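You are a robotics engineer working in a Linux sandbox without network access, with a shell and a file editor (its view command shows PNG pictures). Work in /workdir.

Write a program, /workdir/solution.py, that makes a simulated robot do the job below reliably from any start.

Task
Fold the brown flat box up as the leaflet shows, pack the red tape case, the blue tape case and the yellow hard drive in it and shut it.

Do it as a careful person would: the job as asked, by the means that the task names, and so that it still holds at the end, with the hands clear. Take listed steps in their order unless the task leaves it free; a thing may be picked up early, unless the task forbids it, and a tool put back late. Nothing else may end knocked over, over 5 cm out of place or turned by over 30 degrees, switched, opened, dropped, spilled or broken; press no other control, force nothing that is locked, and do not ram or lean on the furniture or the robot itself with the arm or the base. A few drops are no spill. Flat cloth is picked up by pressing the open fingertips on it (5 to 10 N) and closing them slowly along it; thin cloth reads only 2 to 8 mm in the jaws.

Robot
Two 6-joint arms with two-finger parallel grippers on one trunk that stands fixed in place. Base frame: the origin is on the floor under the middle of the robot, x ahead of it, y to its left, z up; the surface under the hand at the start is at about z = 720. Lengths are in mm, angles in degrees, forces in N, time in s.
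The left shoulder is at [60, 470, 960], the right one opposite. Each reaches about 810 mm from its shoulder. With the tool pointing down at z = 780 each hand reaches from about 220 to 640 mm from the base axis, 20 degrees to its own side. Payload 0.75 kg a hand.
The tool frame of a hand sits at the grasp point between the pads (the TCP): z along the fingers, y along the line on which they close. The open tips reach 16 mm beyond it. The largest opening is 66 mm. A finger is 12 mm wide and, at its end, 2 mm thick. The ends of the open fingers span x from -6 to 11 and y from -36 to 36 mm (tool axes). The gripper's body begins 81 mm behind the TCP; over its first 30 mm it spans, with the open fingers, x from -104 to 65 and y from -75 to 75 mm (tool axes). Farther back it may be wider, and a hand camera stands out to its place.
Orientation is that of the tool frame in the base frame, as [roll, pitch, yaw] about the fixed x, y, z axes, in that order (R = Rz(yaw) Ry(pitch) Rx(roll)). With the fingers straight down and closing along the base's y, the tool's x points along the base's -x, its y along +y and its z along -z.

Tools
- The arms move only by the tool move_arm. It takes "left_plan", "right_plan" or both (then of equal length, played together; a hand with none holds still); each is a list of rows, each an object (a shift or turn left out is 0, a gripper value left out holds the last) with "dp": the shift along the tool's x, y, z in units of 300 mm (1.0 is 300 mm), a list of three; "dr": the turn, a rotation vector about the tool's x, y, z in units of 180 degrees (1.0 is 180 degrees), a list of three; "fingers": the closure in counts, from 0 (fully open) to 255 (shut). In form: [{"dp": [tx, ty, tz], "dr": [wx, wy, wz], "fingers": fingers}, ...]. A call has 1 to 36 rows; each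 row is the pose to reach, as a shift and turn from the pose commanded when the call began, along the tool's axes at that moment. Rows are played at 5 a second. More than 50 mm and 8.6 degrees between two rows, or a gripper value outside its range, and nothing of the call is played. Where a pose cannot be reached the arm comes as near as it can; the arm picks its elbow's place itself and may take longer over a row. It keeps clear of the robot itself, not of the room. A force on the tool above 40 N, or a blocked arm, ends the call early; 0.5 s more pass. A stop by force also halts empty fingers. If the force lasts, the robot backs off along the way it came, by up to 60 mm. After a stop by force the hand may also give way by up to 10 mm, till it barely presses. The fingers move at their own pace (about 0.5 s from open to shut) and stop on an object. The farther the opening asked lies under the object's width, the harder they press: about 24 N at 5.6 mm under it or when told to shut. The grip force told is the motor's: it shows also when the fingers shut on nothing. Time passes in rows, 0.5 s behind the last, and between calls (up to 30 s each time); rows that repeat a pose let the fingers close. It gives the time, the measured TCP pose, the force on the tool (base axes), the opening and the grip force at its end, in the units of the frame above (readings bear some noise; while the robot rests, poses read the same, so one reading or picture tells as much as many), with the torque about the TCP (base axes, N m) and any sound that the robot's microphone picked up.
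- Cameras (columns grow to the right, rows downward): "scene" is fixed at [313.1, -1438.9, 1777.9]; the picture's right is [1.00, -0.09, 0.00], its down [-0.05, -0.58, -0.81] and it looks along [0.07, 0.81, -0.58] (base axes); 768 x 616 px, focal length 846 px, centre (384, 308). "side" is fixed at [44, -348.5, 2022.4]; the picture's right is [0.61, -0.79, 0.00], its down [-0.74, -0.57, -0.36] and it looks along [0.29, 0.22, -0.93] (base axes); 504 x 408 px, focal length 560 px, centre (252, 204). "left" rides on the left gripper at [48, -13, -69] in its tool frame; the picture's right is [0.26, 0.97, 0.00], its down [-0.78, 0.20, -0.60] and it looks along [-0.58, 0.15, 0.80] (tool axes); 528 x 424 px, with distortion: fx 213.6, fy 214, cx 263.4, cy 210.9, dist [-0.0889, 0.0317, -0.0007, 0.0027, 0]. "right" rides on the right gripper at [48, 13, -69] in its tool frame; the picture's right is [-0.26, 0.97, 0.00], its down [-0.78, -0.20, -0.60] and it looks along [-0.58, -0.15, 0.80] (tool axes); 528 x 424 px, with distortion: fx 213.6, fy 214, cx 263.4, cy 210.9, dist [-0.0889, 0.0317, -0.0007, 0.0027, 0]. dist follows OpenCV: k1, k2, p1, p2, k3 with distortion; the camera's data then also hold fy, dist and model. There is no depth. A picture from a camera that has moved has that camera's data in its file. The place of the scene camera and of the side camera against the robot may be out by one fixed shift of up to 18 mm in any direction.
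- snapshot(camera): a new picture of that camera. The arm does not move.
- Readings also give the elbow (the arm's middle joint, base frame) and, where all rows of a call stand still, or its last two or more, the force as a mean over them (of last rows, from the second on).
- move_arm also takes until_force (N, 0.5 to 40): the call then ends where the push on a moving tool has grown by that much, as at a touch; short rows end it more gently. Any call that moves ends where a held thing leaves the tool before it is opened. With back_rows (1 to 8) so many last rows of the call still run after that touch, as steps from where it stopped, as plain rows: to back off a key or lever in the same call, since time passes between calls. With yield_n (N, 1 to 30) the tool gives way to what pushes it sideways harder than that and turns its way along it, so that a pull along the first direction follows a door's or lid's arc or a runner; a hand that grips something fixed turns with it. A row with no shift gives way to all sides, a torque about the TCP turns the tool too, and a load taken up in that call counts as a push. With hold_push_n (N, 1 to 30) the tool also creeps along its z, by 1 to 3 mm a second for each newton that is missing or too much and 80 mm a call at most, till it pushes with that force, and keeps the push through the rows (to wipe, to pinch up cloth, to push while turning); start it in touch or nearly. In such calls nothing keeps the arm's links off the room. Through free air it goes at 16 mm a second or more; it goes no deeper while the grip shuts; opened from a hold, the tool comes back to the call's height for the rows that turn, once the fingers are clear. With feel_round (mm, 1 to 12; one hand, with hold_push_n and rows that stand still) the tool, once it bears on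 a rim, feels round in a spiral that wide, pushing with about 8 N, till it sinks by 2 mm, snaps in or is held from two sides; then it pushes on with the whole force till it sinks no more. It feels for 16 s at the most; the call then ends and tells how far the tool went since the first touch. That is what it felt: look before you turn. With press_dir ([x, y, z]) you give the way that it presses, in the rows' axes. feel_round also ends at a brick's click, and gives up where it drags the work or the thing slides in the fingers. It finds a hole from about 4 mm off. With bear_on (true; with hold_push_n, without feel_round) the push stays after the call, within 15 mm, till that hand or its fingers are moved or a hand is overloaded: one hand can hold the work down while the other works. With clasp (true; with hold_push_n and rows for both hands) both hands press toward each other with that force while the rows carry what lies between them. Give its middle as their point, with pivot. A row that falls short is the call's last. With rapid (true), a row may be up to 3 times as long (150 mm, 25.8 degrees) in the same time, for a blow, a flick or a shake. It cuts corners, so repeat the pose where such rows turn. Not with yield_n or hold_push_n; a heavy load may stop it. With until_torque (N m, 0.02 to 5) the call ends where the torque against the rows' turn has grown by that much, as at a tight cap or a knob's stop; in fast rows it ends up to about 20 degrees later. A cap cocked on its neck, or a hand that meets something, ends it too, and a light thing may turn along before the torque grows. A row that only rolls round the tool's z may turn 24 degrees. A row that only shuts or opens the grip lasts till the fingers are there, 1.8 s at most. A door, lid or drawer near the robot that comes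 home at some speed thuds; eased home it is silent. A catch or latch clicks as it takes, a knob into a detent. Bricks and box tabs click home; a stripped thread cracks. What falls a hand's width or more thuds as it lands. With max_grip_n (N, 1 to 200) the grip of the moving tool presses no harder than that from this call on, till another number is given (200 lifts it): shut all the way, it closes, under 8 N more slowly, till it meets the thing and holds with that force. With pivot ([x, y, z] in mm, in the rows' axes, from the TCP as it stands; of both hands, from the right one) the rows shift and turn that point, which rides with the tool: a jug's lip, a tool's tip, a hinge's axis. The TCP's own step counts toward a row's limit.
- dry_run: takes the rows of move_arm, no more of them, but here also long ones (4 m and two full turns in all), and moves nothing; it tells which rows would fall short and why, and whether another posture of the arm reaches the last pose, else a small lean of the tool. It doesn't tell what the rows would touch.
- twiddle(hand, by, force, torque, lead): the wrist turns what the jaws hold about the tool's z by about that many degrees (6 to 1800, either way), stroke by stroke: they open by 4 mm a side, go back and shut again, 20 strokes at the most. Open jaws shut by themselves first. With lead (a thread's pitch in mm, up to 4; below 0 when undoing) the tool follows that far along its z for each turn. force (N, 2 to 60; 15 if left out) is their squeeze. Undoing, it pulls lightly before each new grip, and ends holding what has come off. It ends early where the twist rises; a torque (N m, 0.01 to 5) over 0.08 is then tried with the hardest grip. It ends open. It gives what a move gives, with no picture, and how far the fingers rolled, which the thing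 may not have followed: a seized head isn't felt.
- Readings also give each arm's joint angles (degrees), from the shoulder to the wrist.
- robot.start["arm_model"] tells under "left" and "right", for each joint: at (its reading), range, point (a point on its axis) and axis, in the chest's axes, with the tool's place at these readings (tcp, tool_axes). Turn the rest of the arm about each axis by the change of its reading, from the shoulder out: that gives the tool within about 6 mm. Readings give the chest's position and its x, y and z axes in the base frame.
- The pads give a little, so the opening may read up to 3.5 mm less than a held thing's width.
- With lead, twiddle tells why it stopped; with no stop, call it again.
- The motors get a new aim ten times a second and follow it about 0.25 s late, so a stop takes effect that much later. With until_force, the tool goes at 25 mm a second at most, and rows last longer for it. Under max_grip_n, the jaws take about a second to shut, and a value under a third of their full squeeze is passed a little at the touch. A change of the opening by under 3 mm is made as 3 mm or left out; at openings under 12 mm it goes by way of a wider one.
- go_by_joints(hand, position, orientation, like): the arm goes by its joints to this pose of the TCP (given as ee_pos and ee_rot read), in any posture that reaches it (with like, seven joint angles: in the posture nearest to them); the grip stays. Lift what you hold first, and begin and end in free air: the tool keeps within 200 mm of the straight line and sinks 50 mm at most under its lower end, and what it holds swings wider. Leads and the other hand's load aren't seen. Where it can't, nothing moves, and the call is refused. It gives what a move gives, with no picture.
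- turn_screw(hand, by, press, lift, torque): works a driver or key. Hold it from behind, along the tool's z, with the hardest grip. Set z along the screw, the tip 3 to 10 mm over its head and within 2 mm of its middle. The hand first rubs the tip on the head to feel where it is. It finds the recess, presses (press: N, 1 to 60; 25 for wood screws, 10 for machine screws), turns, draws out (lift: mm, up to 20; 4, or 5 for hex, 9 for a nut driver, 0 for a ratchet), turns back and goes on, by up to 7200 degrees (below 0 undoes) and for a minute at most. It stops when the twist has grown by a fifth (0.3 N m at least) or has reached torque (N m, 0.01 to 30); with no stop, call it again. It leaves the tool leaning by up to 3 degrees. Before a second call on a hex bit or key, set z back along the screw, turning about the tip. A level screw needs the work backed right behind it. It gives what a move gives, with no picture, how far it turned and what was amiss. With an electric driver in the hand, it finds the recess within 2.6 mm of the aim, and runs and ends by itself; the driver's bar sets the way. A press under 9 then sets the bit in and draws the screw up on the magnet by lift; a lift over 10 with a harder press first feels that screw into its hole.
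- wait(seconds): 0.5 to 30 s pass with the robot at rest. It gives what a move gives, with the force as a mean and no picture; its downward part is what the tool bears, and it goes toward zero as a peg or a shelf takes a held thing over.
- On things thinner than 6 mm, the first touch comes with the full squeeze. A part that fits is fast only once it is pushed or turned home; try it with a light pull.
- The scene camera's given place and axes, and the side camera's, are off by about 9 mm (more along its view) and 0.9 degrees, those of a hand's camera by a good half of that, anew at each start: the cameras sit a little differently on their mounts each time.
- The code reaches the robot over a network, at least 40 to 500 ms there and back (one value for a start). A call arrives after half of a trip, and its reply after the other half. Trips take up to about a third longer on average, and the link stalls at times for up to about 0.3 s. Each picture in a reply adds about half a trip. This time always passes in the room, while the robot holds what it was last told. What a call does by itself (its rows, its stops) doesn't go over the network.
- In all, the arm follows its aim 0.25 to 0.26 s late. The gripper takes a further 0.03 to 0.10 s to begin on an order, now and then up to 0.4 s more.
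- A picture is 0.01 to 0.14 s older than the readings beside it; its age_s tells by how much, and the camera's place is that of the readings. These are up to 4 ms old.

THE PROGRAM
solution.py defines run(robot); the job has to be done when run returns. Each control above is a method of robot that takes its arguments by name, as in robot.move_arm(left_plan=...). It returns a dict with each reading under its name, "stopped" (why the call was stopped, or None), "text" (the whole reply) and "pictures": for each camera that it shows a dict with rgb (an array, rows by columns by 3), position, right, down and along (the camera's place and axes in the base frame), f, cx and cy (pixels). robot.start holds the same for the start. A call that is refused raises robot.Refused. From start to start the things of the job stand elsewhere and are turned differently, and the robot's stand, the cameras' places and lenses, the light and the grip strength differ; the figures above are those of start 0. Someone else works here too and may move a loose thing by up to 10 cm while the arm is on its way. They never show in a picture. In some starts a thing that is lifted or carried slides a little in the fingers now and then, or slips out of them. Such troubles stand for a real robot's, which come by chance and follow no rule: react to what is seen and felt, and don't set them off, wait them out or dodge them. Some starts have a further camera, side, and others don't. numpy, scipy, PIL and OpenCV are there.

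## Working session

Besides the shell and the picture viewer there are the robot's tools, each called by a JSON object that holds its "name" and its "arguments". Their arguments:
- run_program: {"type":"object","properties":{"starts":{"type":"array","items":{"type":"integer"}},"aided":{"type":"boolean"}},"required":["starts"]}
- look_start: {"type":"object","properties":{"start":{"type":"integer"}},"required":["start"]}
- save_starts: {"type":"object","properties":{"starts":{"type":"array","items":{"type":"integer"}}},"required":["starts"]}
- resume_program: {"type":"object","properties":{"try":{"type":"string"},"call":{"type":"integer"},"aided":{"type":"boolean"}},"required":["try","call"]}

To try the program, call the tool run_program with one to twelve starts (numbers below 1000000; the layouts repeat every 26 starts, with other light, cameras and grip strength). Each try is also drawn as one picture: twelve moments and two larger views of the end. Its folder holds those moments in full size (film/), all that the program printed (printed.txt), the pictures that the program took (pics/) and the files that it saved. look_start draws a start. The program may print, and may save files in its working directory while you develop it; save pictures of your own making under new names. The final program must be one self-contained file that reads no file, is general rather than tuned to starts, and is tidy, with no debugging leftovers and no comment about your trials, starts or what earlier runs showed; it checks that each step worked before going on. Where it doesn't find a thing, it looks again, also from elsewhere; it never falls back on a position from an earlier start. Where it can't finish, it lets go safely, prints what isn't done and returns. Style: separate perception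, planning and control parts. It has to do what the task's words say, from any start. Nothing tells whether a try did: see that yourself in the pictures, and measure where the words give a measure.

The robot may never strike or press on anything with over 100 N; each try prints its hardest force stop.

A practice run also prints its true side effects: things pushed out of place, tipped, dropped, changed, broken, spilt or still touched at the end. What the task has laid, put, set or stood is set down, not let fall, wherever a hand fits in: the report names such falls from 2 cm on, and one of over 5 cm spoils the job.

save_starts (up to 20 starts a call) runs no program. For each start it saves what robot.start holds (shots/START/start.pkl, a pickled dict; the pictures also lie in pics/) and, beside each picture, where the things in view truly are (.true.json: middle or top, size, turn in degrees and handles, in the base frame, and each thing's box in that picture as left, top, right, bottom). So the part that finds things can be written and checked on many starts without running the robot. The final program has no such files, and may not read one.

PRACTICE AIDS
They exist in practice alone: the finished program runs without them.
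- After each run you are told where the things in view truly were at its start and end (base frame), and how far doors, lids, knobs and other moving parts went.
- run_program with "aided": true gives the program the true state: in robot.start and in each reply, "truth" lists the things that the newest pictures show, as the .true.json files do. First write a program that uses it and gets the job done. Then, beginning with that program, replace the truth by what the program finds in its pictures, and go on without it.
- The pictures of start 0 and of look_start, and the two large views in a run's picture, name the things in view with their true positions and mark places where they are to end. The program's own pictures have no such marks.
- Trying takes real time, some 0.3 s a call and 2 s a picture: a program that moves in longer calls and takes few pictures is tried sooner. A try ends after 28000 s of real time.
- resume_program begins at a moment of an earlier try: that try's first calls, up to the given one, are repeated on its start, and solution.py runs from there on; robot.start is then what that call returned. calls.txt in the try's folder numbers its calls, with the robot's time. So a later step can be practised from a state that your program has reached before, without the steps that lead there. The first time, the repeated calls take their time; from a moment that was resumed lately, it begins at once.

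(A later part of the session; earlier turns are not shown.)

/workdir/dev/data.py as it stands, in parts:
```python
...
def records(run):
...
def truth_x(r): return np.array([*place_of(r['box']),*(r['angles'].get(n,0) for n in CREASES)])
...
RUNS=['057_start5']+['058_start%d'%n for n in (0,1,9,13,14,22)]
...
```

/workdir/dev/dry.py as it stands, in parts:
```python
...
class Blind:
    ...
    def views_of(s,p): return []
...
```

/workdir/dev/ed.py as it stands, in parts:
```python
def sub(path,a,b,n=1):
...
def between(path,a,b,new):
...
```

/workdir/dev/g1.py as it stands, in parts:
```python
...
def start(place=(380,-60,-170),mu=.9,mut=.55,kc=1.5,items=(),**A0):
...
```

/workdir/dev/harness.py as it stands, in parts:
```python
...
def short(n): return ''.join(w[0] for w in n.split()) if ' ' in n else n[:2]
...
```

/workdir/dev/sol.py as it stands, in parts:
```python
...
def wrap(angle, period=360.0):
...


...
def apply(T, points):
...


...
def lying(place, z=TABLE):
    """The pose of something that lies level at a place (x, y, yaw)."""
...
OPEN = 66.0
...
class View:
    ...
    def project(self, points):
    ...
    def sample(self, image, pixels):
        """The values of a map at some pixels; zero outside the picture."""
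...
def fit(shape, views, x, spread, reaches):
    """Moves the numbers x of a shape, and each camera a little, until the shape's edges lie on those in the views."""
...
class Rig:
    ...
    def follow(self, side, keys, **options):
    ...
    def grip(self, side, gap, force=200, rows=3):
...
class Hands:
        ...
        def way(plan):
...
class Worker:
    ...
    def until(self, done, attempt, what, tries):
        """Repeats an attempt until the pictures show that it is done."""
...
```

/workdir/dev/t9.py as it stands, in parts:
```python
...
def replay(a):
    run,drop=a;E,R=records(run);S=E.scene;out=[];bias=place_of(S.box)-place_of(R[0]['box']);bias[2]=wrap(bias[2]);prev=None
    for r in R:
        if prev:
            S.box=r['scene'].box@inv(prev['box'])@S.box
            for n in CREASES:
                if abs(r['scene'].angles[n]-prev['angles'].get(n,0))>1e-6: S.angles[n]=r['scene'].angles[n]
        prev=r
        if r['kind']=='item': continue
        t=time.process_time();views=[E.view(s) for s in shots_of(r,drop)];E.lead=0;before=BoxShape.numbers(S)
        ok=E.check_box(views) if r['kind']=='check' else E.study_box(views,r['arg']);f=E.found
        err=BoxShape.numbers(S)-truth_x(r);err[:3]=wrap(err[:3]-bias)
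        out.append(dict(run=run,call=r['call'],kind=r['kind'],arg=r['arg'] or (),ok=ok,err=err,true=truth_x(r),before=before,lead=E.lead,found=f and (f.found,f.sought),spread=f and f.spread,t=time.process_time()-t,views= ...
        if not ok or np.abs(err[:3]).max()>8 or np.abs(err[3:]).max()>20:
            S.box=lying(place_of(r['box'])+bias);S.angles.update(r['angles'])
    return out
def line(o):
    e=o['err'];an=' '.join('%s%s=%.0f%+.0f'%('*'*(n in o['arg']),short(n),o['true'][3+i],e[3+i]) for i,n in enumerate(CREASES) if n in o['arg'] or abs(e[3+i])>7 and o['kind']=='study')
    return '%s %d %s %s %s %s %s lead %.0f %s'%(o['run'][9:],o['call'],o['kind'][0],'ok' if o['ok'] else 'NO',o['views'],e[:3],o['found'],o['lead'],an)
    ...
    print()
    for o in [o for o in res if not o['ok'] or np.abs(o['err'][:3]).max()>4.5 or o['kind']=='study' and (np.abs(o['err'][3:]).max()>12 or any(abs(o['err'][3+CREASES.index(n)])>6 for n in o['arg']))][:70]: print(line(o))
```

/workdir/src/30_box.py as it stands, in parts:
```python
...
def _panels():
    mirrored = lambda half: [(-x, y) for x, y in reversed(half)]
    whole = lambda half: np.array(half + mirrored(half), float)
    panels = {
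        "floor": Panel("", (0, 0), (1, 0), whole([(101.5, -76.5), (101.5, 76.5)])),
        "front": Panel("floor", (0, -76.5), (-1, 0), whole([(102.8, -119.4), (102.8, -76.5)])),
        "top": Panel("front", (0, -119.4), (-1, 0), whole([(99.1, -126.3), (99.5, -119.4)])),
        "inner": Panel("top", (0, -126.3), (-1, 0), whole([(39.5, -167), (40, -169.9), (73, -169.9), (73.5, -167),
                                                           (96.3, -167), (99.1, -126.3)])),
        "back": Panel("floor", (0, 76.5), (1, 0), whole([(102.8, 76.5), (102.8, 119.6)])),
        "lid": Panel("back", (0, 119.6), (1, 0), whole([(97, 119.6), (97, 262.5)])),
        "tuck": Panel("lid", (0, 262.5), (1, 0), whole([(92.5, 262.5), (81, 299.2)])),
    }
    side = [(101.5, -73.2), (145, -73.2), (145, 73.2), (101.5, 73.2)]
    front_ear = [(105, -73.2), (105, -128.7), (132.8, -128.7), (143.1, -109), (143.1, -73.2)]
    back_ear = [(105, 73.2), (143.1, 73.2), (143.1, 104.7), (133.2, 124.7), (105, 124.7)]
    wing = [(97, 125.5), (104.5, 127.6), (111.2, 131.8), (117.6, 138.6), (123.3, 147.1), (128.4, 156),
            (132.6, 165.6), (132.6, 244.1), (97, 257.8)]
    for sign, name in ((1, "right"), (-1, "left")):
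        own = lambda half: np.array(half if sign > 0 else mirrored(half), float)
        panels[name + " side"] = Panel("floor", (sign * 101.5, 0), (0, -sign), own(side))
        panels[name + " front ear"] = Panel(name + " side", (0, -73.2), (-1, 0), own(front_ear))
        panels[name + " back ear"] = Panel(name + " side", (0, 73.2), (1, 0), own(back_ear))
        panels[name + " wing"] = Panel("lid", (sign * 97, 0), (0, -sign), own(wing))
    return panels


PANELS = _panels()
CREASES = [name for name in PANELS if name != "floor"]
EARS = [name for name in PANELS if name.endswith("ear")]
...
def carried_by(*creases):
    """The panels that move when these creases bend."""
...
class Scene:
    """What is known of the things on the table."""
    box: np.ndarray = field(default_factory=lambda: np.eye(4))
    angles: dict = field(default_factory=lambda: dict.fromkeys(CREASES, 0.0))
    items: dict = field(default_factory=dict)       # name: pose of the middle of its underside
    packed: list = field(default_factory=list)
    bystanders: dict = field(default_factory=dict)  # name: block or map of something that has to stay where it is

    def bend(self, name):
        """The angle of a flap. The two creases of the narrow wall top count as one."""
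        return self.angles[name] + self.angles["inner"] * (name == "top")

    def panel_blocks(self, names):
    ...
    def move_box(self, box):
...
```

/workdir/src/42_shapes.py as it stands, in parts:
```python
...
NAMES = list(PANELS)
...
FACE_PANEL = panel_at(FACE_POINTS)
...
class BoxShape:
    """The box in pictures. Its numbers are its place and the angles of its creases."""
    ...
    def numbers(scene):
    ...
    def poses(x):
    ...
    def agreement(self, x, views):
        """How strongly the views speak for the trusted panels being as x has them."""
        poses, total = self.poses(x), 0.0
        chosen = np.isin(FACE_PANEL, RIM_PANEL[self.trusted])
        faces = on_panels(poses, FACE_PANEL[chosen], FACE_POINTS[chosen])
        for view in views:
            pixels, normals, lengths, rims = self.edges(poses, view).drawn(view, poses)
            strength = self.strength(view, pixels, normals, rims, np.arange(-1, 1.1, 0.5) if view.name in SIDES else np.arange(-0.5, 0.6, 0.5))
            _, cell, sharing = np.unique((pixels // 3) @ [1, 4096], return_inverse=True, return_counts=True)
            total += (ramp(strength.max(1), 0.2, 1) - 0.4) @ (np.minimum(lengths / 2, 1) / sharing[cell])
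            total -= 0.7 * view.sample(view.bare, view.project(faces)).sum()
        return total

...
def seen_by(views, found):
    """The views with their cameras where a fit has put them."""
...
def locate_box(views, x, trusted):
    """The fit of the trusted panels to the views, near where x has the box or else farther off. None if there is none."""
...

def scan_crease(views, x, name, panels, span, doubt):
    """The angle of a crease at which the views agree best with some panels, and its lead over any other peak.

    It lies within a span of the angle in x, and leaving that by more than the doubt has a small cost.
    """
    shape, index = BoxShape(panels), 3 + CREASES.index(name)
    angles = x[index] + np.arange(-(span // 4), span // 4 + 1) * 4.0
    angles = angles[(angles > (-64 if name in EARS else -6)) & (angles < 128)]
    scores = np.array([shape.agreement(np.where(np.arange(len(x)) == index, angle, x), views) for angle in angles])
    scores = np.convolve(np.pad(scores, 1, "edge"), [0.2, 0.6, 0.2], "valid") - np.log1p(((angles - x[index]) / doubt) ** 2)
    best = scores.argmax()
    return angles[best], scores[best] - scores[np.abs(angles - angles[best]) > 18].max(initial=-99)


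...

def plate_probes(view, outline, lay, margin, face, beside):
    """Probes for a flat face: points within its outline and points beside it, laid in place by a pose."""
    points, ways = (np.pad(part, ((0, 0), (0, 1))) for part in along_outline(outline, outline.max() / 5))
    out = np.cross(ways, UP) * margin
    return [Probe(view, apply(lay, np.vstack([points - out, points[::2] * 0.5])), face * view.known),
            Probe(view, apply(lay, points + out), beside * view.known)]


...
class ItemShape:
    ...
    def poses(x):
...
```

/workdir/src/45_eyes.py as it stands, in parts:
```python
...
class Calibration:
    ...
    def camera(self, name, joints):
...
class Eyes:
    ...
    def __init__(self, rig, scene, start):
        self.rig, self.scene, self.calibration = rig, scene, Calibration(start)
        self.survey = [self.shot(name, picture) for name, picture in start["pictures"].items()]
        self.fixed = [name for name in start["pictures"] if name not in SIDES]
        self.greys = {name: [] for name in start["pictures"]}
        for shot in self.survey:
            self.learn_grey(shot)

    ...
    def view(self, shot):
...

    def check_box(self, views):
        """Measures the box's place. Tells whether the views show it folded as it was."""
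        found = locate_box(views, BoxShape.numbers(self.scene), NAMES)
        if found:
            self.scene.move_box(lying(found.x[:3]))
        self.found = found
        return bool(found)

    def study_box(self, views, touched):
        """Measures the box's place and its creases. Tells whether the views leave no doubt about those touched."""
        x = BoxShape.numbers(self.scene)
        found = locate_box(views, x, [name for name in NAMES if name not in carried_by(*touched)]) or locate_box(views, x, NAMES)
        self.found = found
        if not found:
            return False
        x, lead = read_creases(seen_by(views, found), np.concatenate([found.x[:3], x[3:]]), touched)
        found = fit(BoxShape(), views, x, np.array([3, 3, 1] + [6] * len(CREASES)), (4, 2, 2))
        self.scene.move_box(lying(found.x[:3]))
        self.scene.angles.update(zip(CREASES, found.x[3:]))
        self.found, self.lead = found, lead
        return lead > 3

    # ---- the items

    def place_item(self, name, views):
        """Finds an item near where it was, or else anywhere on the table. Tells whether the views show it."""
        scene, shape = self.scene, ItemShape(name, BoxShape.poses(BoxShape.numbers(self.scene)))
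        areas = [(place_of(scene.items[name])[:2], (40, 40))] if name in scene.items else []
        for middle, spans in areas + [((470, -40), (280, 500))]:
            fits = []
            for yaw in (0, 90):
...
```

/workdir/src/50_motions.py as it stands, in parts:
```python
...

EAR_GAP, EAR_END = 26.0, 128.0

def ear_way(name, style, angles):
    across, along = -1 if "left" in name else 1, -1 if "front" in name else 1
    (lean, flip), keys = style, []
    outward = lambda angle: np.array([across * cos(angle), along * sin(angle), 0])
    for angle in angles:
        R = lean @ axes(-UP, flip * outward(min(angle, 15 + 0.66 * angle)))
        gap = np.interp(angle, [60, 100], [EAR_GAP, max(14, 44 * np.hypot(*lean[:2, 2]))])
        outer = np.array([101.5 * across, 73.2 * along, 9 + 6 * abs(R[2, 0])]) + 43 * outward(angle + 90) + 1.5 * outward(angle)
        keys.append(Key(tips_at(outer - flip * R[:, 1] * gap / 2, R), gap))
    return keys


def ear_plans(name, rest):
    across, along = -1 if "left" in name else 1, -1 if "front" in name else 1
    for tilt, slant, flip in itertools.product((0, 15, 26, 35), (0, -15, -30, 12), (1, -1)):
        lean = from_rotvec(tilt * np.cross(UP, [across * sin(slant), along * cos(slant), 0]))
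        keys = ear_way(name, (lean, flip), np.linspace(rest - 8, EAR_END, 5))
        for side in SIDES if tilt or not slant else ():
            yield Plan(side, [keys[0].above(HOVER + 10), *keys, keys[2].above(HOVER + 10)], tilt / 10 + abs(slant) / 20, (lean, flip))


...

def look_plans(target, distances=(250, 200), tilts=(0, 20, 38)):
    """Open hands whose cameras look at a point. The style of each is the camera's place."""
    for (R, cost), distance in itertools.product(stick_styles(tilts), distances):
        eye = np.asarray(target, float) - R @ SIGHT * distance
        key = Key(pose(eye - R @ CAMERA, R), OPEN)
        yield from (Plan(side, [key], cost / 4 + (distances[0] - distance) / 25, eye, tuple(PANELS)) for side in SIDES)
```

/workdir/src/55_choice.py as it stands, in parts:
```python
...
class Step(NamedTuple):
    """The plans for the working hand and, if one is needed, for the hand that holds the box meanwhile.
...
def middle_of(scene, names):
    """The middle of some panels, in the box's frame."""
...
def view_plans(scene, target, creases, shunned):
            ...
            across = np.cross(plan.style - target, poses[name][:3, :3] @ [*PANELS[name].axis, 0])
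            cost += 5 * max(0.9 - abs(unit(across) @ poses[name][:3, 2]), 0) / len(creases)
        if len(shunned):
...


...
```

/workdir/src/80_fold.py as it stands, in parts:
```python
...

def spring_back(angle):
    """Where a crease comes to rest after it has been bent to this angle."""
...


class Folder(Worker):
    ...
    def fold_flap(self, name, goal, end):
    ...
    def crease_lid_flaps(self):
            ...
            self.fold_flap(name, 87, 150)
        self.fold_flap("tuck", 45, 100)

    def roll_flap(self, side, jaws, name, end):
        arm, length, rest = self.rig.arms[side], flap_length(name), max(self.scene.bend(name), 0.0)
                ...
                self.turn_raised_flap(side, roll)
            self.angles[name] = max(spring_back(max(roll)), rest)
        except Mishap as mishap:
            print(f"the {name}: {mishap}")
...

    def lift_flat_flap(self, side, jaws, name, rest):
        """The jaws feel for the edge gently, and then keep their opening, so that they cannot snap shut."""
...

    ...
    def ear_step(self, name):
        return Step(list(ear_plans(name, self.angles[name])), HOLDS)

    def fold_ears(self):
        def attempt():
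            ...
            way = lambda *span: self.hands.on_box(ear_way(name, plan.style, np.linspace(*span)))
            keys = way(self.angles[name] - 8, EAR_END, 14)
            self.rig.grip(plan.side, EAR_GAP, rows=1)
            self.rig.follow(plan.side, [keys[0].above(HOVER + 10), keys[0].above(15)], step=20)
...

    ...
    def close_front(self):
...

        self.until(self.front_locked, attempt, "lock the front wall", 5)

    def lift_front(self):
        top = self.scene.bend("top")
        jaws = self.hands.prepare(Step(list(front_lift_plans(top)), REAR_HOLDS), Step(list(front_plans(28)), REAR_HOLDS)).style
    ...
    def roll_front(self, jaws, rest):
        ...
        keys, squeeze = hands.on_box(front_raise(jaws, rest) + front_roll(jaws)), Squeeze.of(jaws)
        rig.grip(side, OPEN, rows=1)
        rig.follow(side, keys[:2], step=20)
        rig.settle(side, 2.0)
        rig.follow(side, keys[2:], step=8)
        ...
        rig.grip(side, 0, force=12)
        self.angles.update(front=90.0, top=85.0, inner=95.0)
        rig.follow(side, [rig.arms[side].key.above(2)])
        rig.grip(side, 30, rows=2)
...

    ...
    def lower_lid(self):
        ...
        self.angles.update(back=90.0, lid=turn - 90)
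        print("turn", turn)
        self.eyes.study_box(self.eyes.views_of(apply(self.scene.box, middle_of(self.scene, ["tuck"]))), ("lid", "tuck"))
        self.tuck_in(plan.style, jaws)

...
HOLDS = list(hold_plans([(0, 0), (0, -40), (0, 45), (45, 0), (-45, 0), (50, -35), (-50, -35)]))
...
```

```bash
cd /workdir/dev; export OMP_NUM_THREADS=1 OPENBLAS_NUM_THREADS=1; cat ed.py; cat > /tmp/e1.py <<'E'
from ed import *
P='src/42_shapes.py'
sub(P,'''            total -= 0.7 * view.sample(view.bare, view.project(faces)).sum()
''','''            sights = view.camera[:3, 3] - faces
            facing = np.abs((sights * poses[FACE_PANEL[chosen], :3, 2]).sum(1)) / np.linalg.norm(sights, axis=1)
            total -= 0.8 * view.sample(view.bare, view.project(faces)) @ facing
''')
between(P,'def scan_crease(','def plate_probes(','''SCAN_STEPS = {"back": 1.4, "lid": 1.6, "front": 2.5}    # long panels need finer steps than 4 degrees


def scan_crease(views, x, name, span, doubt):
    """The angle of a crease at which the views agree best with what it carries, and its lead over any other peak.

    It lies within a span of the angle in x, and leaving that by more than the doubt has a cost.
    """
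    shape, index, step = BoxShape(carried_by(name)), 3 + CREASES.index(name), SCAN_STEPS.get(name, 4.0)
    angles = x[index] + np.arange(-(span // step), span // step + 1) * step
    angles = angles[(angles > (-64 if name in EARS else -6)) & (angles < 128) | (angles == x[index])]
    scores = np.array([shape.agreement(np.where(np.arange(len(x)) == index, angle, x), views) for angle in angles])
    scores = np.convolve(np.pad(scores, 1, "edge"), [0.2, 0.6, 0.2], "valid") - np.log1p(((angles - x[index]) / doubt) ** 2)
    best = scores.argmax()
    return angles[best], scores[best] - scores[np.abs(angles - angles[best]) > 18].max(initial=-99)


def read_creases(views, guesses, touched, loose):
    """The numbers that suit the views best, from some guesses, and the least lead among the touched creases."""
    moved, readings = [name for name in carried_by(*touched) if name in touched or name in EARS], []
    for x in np.array(guesses):
        leads = {}
        for name in moved * min(len(moved), 2):
            x[3 + CREASES.index(name)], leads[name] = scan_crease(views, x, name, 30 if name in leads else 180, 25)
        readings.append((BoxShape().agreement(x, views) - 2 * len(readings), min(map(leads.get, touched), default=99), x))
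    _, lead, x = max(readings, key=lambda reading: reading[0])
    for name in CREASES:
        if name in loose and name not in moved:
            x[3 + CREASES.index(name)], _ = scan_crease(views, x, name, 12 if name in SCAN_STEPS else 24, 2)
    return x, lead


''')
P='src/45_eyes.py'
between(P,'    def check_box(','    # ---- the items','''    def check_box(self, views):
        """Measures the box's place. Tells whether the views show it folded as it was."""
        found = locate_box(views, BoxShape.numbers(self.scene), NAMES)
        if found:
            self.scene.move_box(lying(found.x[:3]))
        self.found = found
        return bool(found)

    def study_box(self, views, touched):
        """Measures the box's place and its creases. Tells whether the views leave no doubt about those touched."""
        scene, x = self.scene, BoxShape.numbers(self.scene)
        scene.worked |= {name for name in CREASES for other in touched if other in (name, PANELS[name].parent) or name == PANELS[other].parent}
        found = locate_box(views, x, [name for name in NAMES if name not in carried_by(*touched)]) or locate_box(views, x, NAMES)
        self.found = found
        if not found:
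            return False
        shares = (0, 0.5, 1) if len(touched) > 1 else (0,)
        guesses = [np.concatenate([found.x[:3], x[3:] + (self.last_angles - x[3:]) * share]) for share in shares]
        loose = (scene.worked - scene.fast).union(touched)
        x, lead = read_creases(seen_by(views, found), guesses, touched, loose)
        found = fit(BoxShape(), views, x, np.array([3, 3, 1] + [6 if name in loose else 0.1 for name in CREASES]), (4, 2, 2))
        scene.move_box(lying(found.x[:3]))
        scene.angles.update(zip(CREASES, found.x[3:]))
        self.last_angles = found.x[3:]
        self.found, self.lead = found, lead
        return lead > 3

''')
sub(P,'''        self.greys = {name: [] for name in start["pictures"]}
''','''        self.greys = {name: [] for name in start["pictures"]}
        self.last_angles = np.zeros(len(CREASES))
''')
P='src/30_box.py'
sub(P,'''    items: dict = field''','''    worked: set = field(default_factory=set)        # creases that may have moved since the box was flat
    fast: set = field(default_factory=set)          # creases that cannot move any more
    items: dict = field''')
P='src/80_fold.py'
sub(P,'''        self.until(self.front_locked, attempt, "lock the front wall", 5)
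''','''        self.until(self.front_locked, attempt, "lock the front wall", 5)
        self.angles.update(LOCKED)
        self.scene.fast.update(LOCKED)
''')
sub(P,'''        self.angles.update(front=90.0, top=85.0, inner=95.0)
''','''        self.angles.update(LOCKED if "click" in rig.heard else SPRUNG)
''')
sub(P,'''        rig.grip(side, OPEN, rows=1)
        rig.follow(side, keys[:2], step=20)
''','''        rig.heard = ""
        rig.grip(side, OPEN, rows=1)
        rig.follow(side, keys[:2], step=20)
''')
sub(P,'''def spring_back(''','''LOCKED = {"front": 88.5, "top": 84.0, "inner": 95.0, **dict.fromkeys(["left side", "right side", "left front ear", "right front ear"], 90.0)}
SPRUNG = {"front": 45.0, "top": 72.0, "inner": 37.0}


def spring_back(''')
sub(P,'''            self.angles[name] = max(spring_back(max(roll)), rest)
''','''            self.expect(name, max(spring_back(max(roll)), rest), max(roll))
''')
sub(P,'''    def lift_flat_flap(''','''    def expect(self, name, bend, furthest):
        """Notes where a flap should have come to rest. The ears of a side that was laid on the floor stand out."""
        self.angles[name] += bend - self.scene.bend(name)
        if furthest > 140:
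            self.angles.update({ear: -25.0 for ear in EARS if PANELS[ear].parent == name})

    def lift_flat_flap(''')
E
PYTHONPATH=.:$PYTHONPATH python3 /tmp/e1.py; python3 build.py; cat > /tmp/a2.py <<'E'
from data import *
for run in RUNS:
    E,R=records(run)
    print(run[4:],*['%s=%.0f(%.0f,%.0f)'%(short(r['arg'][0]),r['angles'][r['arg'][0]],r['angles'][r['arg'][0].replace('side','front ear')],r['angles'][r['arg'][0].replace('side','back ear')]) for r in R if r['kind']=='study' and r['arg'] and 'side' in r['arg'][0]])
E
PYTHONPATH=.:$PYTHONPATH python3 /tmp/a2.py; grep -h -i "heard" ../runs/058_start0/printed.txt ../runs/057_start5/printed.txt | head
```

```text
def sub(path,a,b,n=1):
    path='/workdir/'+path;s=open(path).read();assert a in s,(path,a);open(path,'w').write(s.replace(a,b,n))
def between(path,a,b,new):
    path='/workdir/'+path;s=open(path).read();i=s.index(a);j=s.index(b,i) if b else len(s);open(path,'w').write(s[:i]+new+s[j:])
start5 rs=19(0,0) rs=37(0,0) rs=93(-35,-35) ls=19(0,0) ls=55(0,0) ls=96(-45,-45)
start0 rs=19(0,0) rs=44(0,0) rs=76(-5,-5) rs=90(-22,-22) ls=20(0,0) ls=42(0,0) ls=94(-41,-41)
start1 rs=18(0,0) rs=37(0,0) rs=93(-36,-36) ls=18(-0,0) ls=44(-0,0) ls=88(-14,-14)
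start9 rs=19(0,0) rs=50(0,0) rs=96(-45,-45) ls=19(0,0) ls=34(0,0) ls=86(-12,-12)
start13 rs=18(0,0) rs=43(0,0) rs=95(-44,-44) ls=16(0,0) ls=36(0,0) ls=86(-9,-9)
start14 rs=18(0,0) rs=48(0,0) rs=95(-42,-42) ls=19(0,0) ls=38(0,0) ls=85(-4,-4) ls=90(-21,-21)
start22 rs=17(0,0) rs=43(0,0) rs=96(-45,-45) ls=19(0,0) ls=38(0,0) ls=92(-32,-32)
TEXT 471 heard: click, click
TEXT 394 heard: click, click
```

```bash
cd /workdir/dev; export OMP_NUM_THREADS=1 OPENBLAS_NUM_THREADS=1; cat > /tmp/e1.py <<'E'
from ed import *
P='dev/t9.py'
sub(P,"prev=None\n","prev=None;S.worked=set();S.fast=set();E.last_angles=np.zeros(len(CREASES))\n")
sub(P,"        prev=r\n","""        prev=r;arg=r['arg'] if r['kind']=='study' else ()
        if run<'059':
            if arg and 'side' in arg[0] and S.angles[arg[0]]>85: S.angles.update({e:-25. for e in EARS if PANELS[e].parent==arg[0]})
            if len(arg)==3 and 'front' in arg: S.angles.update(LOCKED if r['angles']['front']>80 else SPRUNG)
            if arg==('top',): S.angles['top']-=S.angles['inner']
        if r['angles'].get('front',0)>80 and 'front' not in arg and not S.fast: S.fast.update(LOCKED);S.angles.update(LOCKED)
""")
sub(P,"err[:3]=wrap(err[:3]-bias)\n","err[:3]=wrap(err[:3]-bias);err[4]+=err[5];err[5]=0\n")
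sub(P,"S.angles.update(r['angles'])\n    return","S.angles.update(r['angles']);E.last_angles=truth_x(r)[3:]\n    return")
sub(P,"if n in o['arg'] or abs(e[3+i])>7 and","if n in o['arg'] or abs(e[3+i])>10 and")
sub(P,"np.abs(o['err'][3:]).max()>12 or any(abs(o['err'][3+CREASES.index(n)])>6","np.abs(o['err'][3:]).max()>16 or any(abs(o['err'][3+CREASES.index(n)])>7")
E
PYTHONPATH=.:$PYTHONPATH python3 /tmp/e1.py; time python3 t9.py
```

```text
check 242 ok 242 cpu 0.2 pose p50/p95 [0.3 0.3 0.1] [1.  1.3 0.2]
study 197 ok 184 cpu 0.7 pose p50/p95 [0.4 0.3 0.1] [1.1 1.2 0.2]
fr -0.6+-1.3; to -1.4+-2.9; in 0.0+-0.0; ba -1.0+-3.7; li 0.8+-4.8; tu -1.5+-13.9; rs -2.6+-3.8; rfe 1.1+-0.9; rbe -3.3+-1.8; rw -3.3+-4.9; ls -1.1+-3.2; lfe 0.3+-5.3; lbe -0.1+-2.2; lw -0.6+-2.0; 
5 401 s NO lescsi [-2.2 -0.7  0.3] (382, 549) lead 2 *fr=89-2 *to=80+2 *in=99+0
5 509 s ok riscsi [-1.2 -0.6  0.3] (737, 1200) lead 11 *tu=18-13
5 772 s ok leriscsi [-0.3 -1.   0.2] (848, 1344) lead 25 *ba=87+0 *li=95-0 *tu=82-18 rw=91-14 lw=90-15
0 531 s ok riscsi [-0.2 -0.5 -0. ] (728, 1079) lead 16 *rw=18-17
0 950 s ok leriscsi [ 0.7 -4.7  0. ] (783, 1353) lead 14 *ba=88+5 *li=95-5 *tu=84-22 rw=96-21 lw=89-18
1 54 s NO leriscsi [0.2 0.4 0.1] (600, 670) lead 2 *rs=18-0
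1 208 s ok lescsi [0.  0.1 0.1] (463, 599) lead 4 *lfe=-14+14
1 240 s NO lescsi [0.2 0.3 0.1] (433, 571) lead 1 *lfe=-14-3
1 277 s NO lescsi [0.2 0.2 0. ] (463, 586) lead 2 *lfe=-14-3
9 248 s NO lescsi [-0.6 -0.2  0.1] (327, 371) lead 3 *rfe=53+1
9 639 s ok riscsi [-0.1  0.1  0. ] (550, 737) lead 10 *lbe=92-7
9 800 s ok leriscsi [ 0.1 -0.3 -0.1] (610, 758) lead 3 *ba=86-0 *li=83-0 *tu=90-2 rw=91+17
9 814 s NO lescsi [-0.  -0.1  0. ] (517, 612) lead 1 *ba=86-0 *li=83+0 *tu=90-2 rw=91+17
9 829 s ok lescsi [-0.1  0.3  0. ] (477, 557) lead 3 *ba=86-0 *li=83+0 *tu=90-16 rw=91-12 lw=87+20
9 844 s NO lescsi [ 0.1  0.3 -0. ] (564, 637) lead 2 *ba=86-1 *li=83+1 *tu=90-2 rw=91-12 lw=87+20
9 859 s NO lescsi [ 0.   0.2 -0.1] (534, 611) lead 2 *ba=86-1 *li=83+1 *tu=90-2 rw=91-12
13 186 s NO riscsi [-0.5 -0.6  0.1] (400, 482) lead 2 *lbe=-10+1
13 198 s NO riscsi [-0.2 -0.7  0.1] (380, 484) lead 2 *lbe=-9+0
13 209 s NO riscsi [-0.8 -0.7  0.1] (394, 486) lead 3 *lbe=-10-3
13 221 s NO riscsi [-0.5 -0.7  0. ] (388, 494) lead 1 *lbe=-10-3
14 52 s ok riscsi [ 0.4 -0.1 -0.1] (416, 503) lead 11 *rs=18-18
22 53 s NO riscsi [ 0.1 -0.3  0. ] (615, 692) lead 3 *rs=17-1
22 526 s ok riscsi [ 0.   3.9 -0.1] (481, 1055) lead 31 *tu=20-11
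22 735 s ok leriscsi [-0.3 -0.8  0.2] (385, 774) lead 13 *li=64+16 *tu=51+56 rw=91-13
22 769 s ok leriscsi [-2.9  8.4  0.1] (507, 765) lead 13 *ba=86-12 *li=83+12 *tu=90-1
22 817 s ok leriscsi [-1.3 -0.   0.2] (614, 820) lead 6 *ba=86-1 *li=83+2 *tu=90-2 rw=91-21
real	1m39.284s
user	2m53.756s
sys	0m0.978s
```

```bash
cd /workdir/dev; export OMP_NUM_THREADS=1 OPENBLAS_NUM_THREADS=1; python3 t10.py 22:735:le:tu:200 22:735:ri:li:200 22:735:sc:li:70 22:735:si:li:70 0:950:le:tu:200 5:509:ri:tu:120 && echo ok
```

```text
ok
```

View /workdir/viz/m.png

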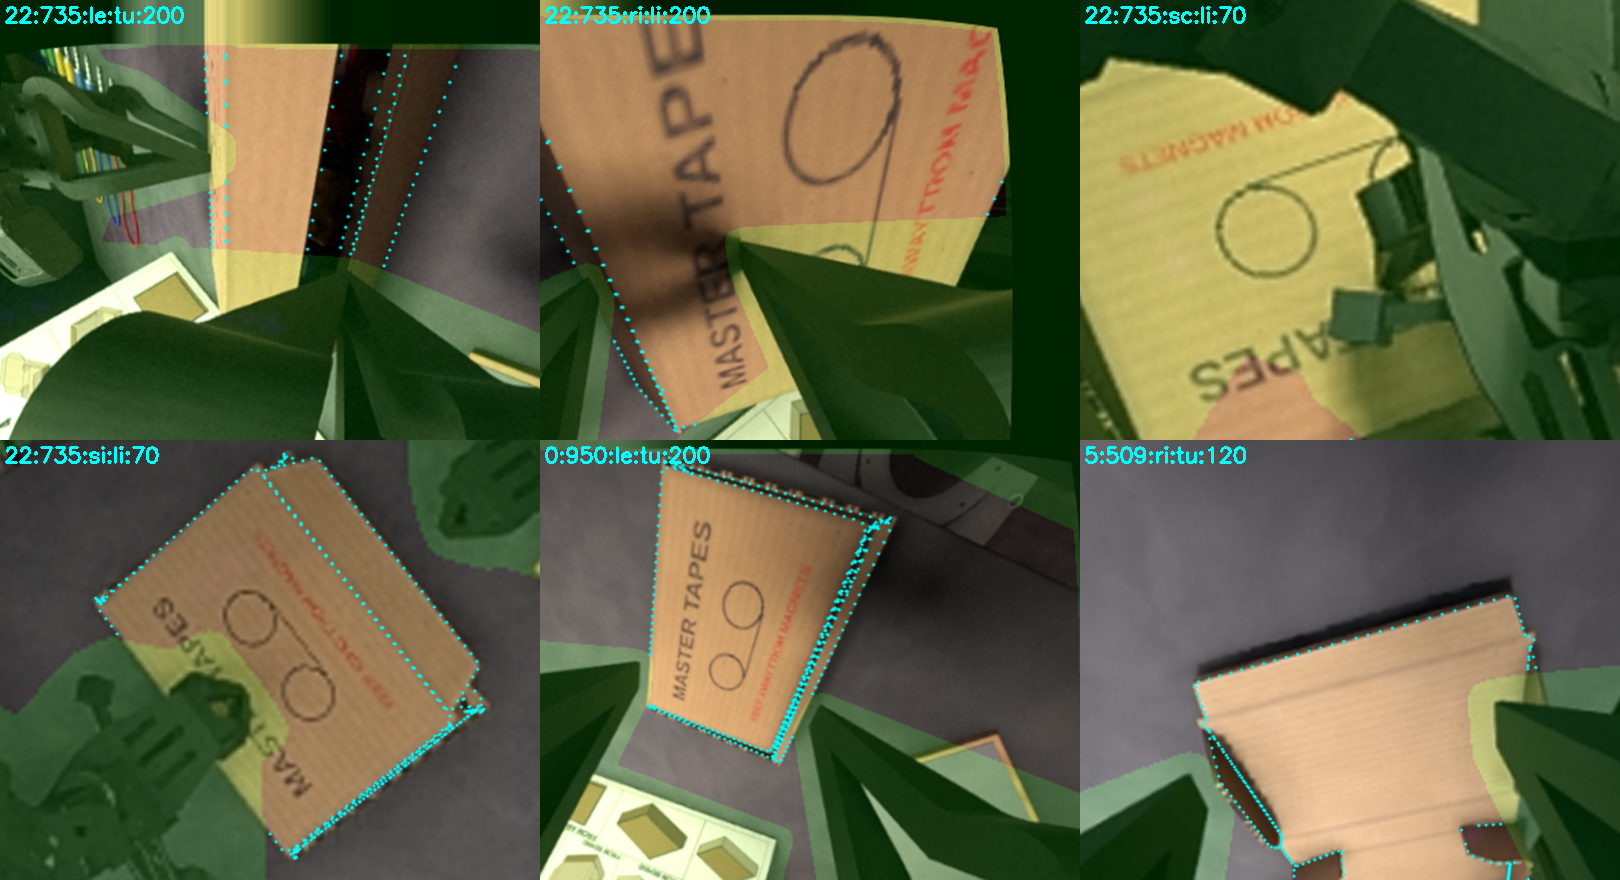

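```bash
cd /workdir/dev; export OMP_NUM_THREADS=1 OPENBLAS_NUM_THREADS=1; cat > /tmp/e1.py <<'E'
from ed import *
P='src/80_fold.py'
sub(P,'''        print("turn", turn)
        self.eyes.study_box(self.eyes.views_of(apply(self.scene.box, middle_of(self.scene, ["tuck"]))), ("lid", "tuck"))
''','''        print("turn", turn)
''')
sub(P,'''        self.fold_flap("tuck", 45, 100)
''','''        self.fold_flap("tuck", 45, 100)
        self.scene.fast.update(["right wing", "left wing", "tuck"])
''')
sub(P,'''        return Step(list(ear_plans(name, self.angles[name])), HOLDS)
''','''        return Step(list(ear_plans(name, self.ear_start(name))), HOLDS)

    def ear_start(self, name):
        """An angle that is safely outside an ear. A side wall that leans out takes the ear's top along."""
        lean = max(90 - self.angles[PANELS[name].parent], 0)
        return self.angles[name] - np.interp(self.angles[name], [0, 40], [20 + lean, 14])
''')
sub(P,"keys = way(self.angles[name] - 8, EAR_END, 14)","keys = way(self.ear_start(name), EAR_END, 14)")
sub(P,"self.rig.grip(plan.side, EAR_GAP, rows=1)","self.rig.grip(plan.side, keys[0].gap, rows=1)")
P='src/50_motions.py'
sub(P,"EAR_GAP, EAR_END = 26.0, 128.0","EAR_END = 128.0")
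sub(P,"outward(min(angle, 15 + 0.66 * angle)))","outward(min(max(angle, 0.4 * angle - 5), 15 + 0.66 * angle)))")
sub(P,"np.interp(angle, [60, 100], [EAR_GAP, max(14,","np.interp(angle, [-20, 20, 60, 100], [42, 28, 26, max(14,")
sub(P,"def ear_plans(name, rest):","def ear_plans(name, start):")
sub(P,"np.linspace(rest - 8, EAR_END, 5)","np.linspace(start, EAR_END, 5)")
sub(P,"distances=(250, 200), tilts=(0, 20, 38)):","distances=(250, 200), tilts=(0, 20, 38, 52)):")
P='src/55_choice.py'
sub(P,"cost += 5 * max(0.9","cost += 8 * max(0.9")
E
PYTHONPATH=.:$PYTHONPATH python3 /tmp/e1.py; python3 build.py; cat dry.py; cat layouts.py; cat ../src/20_arms.py | sed -n 1,40p; grep -n "STAND" ../src/20_arms.py
```

```text
"""kinematic dry run of the whole job on the 26 layouts"""
from pv import *
import os,multiprocessing as mp,io,contextlib
def scene_of(n):
    f='/workdir/shots/%d/scene.pkl'%n
    if not os.path.exists(f):
        E=start_eyes(n);E.find_blank();T=layout(n);b=T['brown flat box'];B=lying([*b['centre'][:2],b['yaw']])
        D=B@inv(E.scene.box);cam=E.calibration.camera;E.calibration.camera=lambda k,q:D@cam(k,q);E.scene.box=B
        L=E.scene.bystanders['leaflet'];E.survey=[s for s in E.survey if s.name!='left'];E.map_table();S=E.scene;S.bystanders['leaflet']=L._replace(pose=D@L.pose)
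        C=S.bystanders['clutter'];w=T.get('small work board') or T['blue tape case'];W=Block(lying([*w['centre'][:2],w['yaw']],726),np.array([71,131,6.]))
        ij=np.indices(C.room.shape).transpose(1,2,0)*C.PITCH+C.corner;P=np.dstack([ij,np.full(C.room.shape,726)])
        taken=(W.distance(P)<0)|((C.room==0)&(apply(inv(B),P)[...,1]>250)&(P[...,0]>330))
        S.bystanders['clutter']=Clutter(C.corner,cv2.distanceTransform(1-taken.astype('u1'),cv2.DIST_L2,5)*C.PITCH)
        for k in ITEM_SIZES:
            if k in T: S.items[k]=lying([*T[k]['centre'][:2],T[k]['yaw']],732)
        pickle.dump(S,open(f,'wb'))
    return pickle.load(open(f,'rb'))
class Ideal:
    class Refused(Exception): pass
    def __init__(s,n):
        s.q={k:joints_for(k,PARK[k]) for k in SIDES};s.cmd={k:PARK[k] for k in SIDES};s.gap={k:66. for k in SIDES};s.t=0;s.start=s.reply();s.thing=lambda:0
    def reply(s):
        r={'stopped':None,'text':'','t':s.t}
        for k in SIDES:
            q=s.q[k]+droop(k,s.q[k])[0];T=tool_pose(k,q);r.update({k+'_ee_pos':T[:3,3],k+'_ee_rot':Rotation.from_matrix(T[:3,:3]).as_euler('xyz',degrees=True),k+'_joint angles':np.insert(q,2,0),k+'_contact_force':[0,0,0],k+'_finger_gap':s.gap[k]})
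        return r
    def move_arm(s,left_plan=None,right_plan=None,**kw):
        for k,rows in (('left',left_plan),('right',right_plan)):
            T0=s.cmd[k]
            for r in rows or ():
                s.cmd[k]=T0@pose(np.array(r['dp'])*300,from_rotvec(np.array(r['dr'])*180));q=joints_for(k,s.cmd[k],s.q[k])
                if q is None or (q<JOINT_RANGE[:,0]-1).any() or (q>JOINT_RANGE[:,1]+1.5).any(): print('  command out of range',k,q)
                else: s.q[k]=q
                s.gap[k]=66*(1-r['fingers']/255)
                if s.gap[k]<1:
                    f=sys._getframe()
                    while f:
                        if f.f_code.co_name=='lift_flat_flap': s.gap[k]=f.f_locals['length']+5
                        if f.f_code.co_name=='bring' and 'arm' in f.f_locals: s.gap[k]=f.f_locals['width']
                        f=f.f_back
        s.t+=.2*len(left_plan or right_plan)+.8;return s.reply()
    def go_by_joints(s,hand,position,orientation,like):
        s.q[hand]=np.delete(like,2);s.cmd[hand]=tool_pose(hand,s.q[hand]);s.t+=2.5;return s.reply()
    def wait(s,seconds): s.t+=seconds;return s.reply()
class Blind:
    def __init__(s,scene): s.scene=scene
    def views_of(s,p): return []
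    def check_box(s,v): return True
    def study_box(s,v,touched):
        A=s.scene.angles
        for n in touched:
            if A[n]>80 and n.endswith(('side','wing')): A[n]=94
            if n=='top' and 55<A[n]<80: A[n]=70
            if n=='back' and 25<A[n]<60: A[n]=28
        return True
    def place_item(s,name,v):
        S=s.scene;p=apply(inv(S.box),S.items[name][:3,3])
        if (np.abs(p[:2])<[100,75]).all():
            if name not in S.packed: S.packed.append(name)
            elif 'tape' in name: S.items[name]=S.box@lying([60*np.sign(p[0]),3,90],3)
        return True
class Told(Hands):
    def slide_box(s,side,key,way,press):
        print('  slide',side[0],(place_of(s.scene.box)%[1e9,1e9,360]-[0,1e9*(place_of(s.scene.box)[1]<0),0]).round(),'by',wrap(way[-1]-place_of(s.scene.box),1e4).round(),end='');super().slide_box(side,key,way,press)
def dry(n,first=1,last=9,S=None,verbose=False):
    out=io.StringIO();t=time.time()
    with contextlib.redirect_stdout(sys.stdout if verbose else out):
        S=S or scene_of(n);R=Ideal(n);hands=Told(Rig(R),Blind(S),S);ok=True
        for what,step in list(job(hands).items())[first:last]:
            print('\n '+what.split()[-1],end=':')
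            try: step()
            except (Stuck,Mishap) as e: print('STOP',e);ok=False;pickle.dump(S,open('/tmp/stop%d.pkl'%n,'wb'));break
            except Exception: traceback.print_exc(file=sys.stdout);ok=False;break
    lines=[l for l in out.getvalue().split('\n') if l.strip() and not l.endswith(':') and not l.startswith(('short','turn'))]
    return '%2d %s sim %.0f cpu %.0f'%(n,'ok' if ok else 'FAIL',R.t,time.time()-t)+'|'.join(dict.fromkeys(lines))[:900]
if __name__=='__main__':
    for o in mp.Pool(2).imap(dry,[int(a) for a in sys.argv[1:]] or range(26)): print(o,flush=True)
import json,glob,numpy as np
def layout(n):
    T={}
    for f in glob.glob('/workdir/shots/%d/pics/*.true.json'%n):
        d=json.load(open(f))
        for t in (d if isinstance(d,list) else [v for v in d.values() if isinstance(v,list) and v and isinstance(v[0],dict)][0]): T[t['name']]=t
    return T
if __name__=='__main__':
    from box import *
    for n in range(26):
        T=layout(n);b=T['brown flat box'];B=box_pose(*b['centre'][:2],b['yaw']);w=T.get('small work board') or T['blue tape case']
        W=box_pose(*w['centre'][:2],w['yaw']);C=apply(inv(B)@W,[[sx*70,sy*130,0] for sx in (1,-1) for sy in (1,-1)])
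        d=lambda k,p:np.linalg.norm((np.array(p)[:2]-SHOULDER[k][:2]))
        it=[T[k]['centre'] for k in ('red tape case','blue tape case','yellow hard drive') if k in T]
        print(n,'box',b['centre'][:2],(b['yaw']%360)-180,'board',w['centre'][:2],w['yaw'],'nearest y %.0f'%C[:,1].max(),'| L,R floor %.0f %.0f front %.0f %.0f'%(d('left',b['centre']),d('right',b['centre']),d('left',apply(B,[0,-120,0])),d('right',apply(B,[0,-120,0]))),'items L',[int(d('left',p)) for p in it],'R',[int(d('right',p)) for p in it])
# ======================================================================================================
# Models: the arms
# ======================================================================================================

SIDES = ("left", "right")
OTHER = {"left": "right", "right": "left"}
MIRROR = {"left": -1.0, "right": 1.0}
SHOULDER = {side: np.array([60.0, -470.0 * MIRROR[side], 960.0]) for side in SIDES}
UPPER_ARM = np.array([60.0, 0.0, 300.0])
FOREARM, HAND = 300.0, 199.8
JOINT_RANGE = np.array([[-175, 175], [-104, 70], [2, 178], [-175, 175], [-105, 126], [-175, 175]], float)
STAND = Block(pose([-30, 0, 800]), np.array([212.0, 660.0, 32.0]))
OPEN = 66.0
TIP = np.array([2.5, 0.0, 16.0])        # midway between the fingertips, in the tool frame
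DOWN = np.diag([-1.0, 1.0, -1.0])


def chain(side, q):
    """Elbow, wrist and the tool's orientation at these joint angles, or at several sets of them."""
    q, m = np.moveaxis(q, -1, 0), MIRROR[side]
    R = rz(m * q[0]) @ ry(q[1])
    elbow = SHOULDER[side] + R @ UPPER_ARM
    R = R @ ry(q[2])
    return elbow, elbow + R[..., 2] * FOREARM, R @ rz(m * q[3]) @ ry(q[4]) @ rz(m * q[5])


def tool_pose(side, q):
    _, wrist, R = chain(side, q)
    return pose(wrist + R[:, 2] * HAND, R)


def solve_joints(side, T):
    """Joint angles for one tool pose or many, with the elbow up; NaN for those out of reach."""
    m = MIRROR[side]
    x, y, z = np.moveaxis(T[..., :3, 3] - T[..., :3, 2] * HAND - SHOULDER[side], -1, 0)
    upper, crook = np.linalg.norm(UPPER_ARM), atan2(UPPER_ARM[0], UPPER_ARM[2])
    c = (x * x + y * y + z * z - upper ** 2 - FOREARM ** 2) / (2 * upper * FOREARM)
    bend = np.degrees(np.arccos(np.where(np.abs(c) <= 1, c, np.nan)))
    q1, q3 = atan2(y, x), bend + crook
    q2 = atan2(np.hypot(x, y), z) - atan2(FOREARM * sin(bend), upper + FOREARM * c) - crook
12:STAND = Block(pose([-30, 0, 800]), np.array([212.0, 660.0, 32.0]))
```

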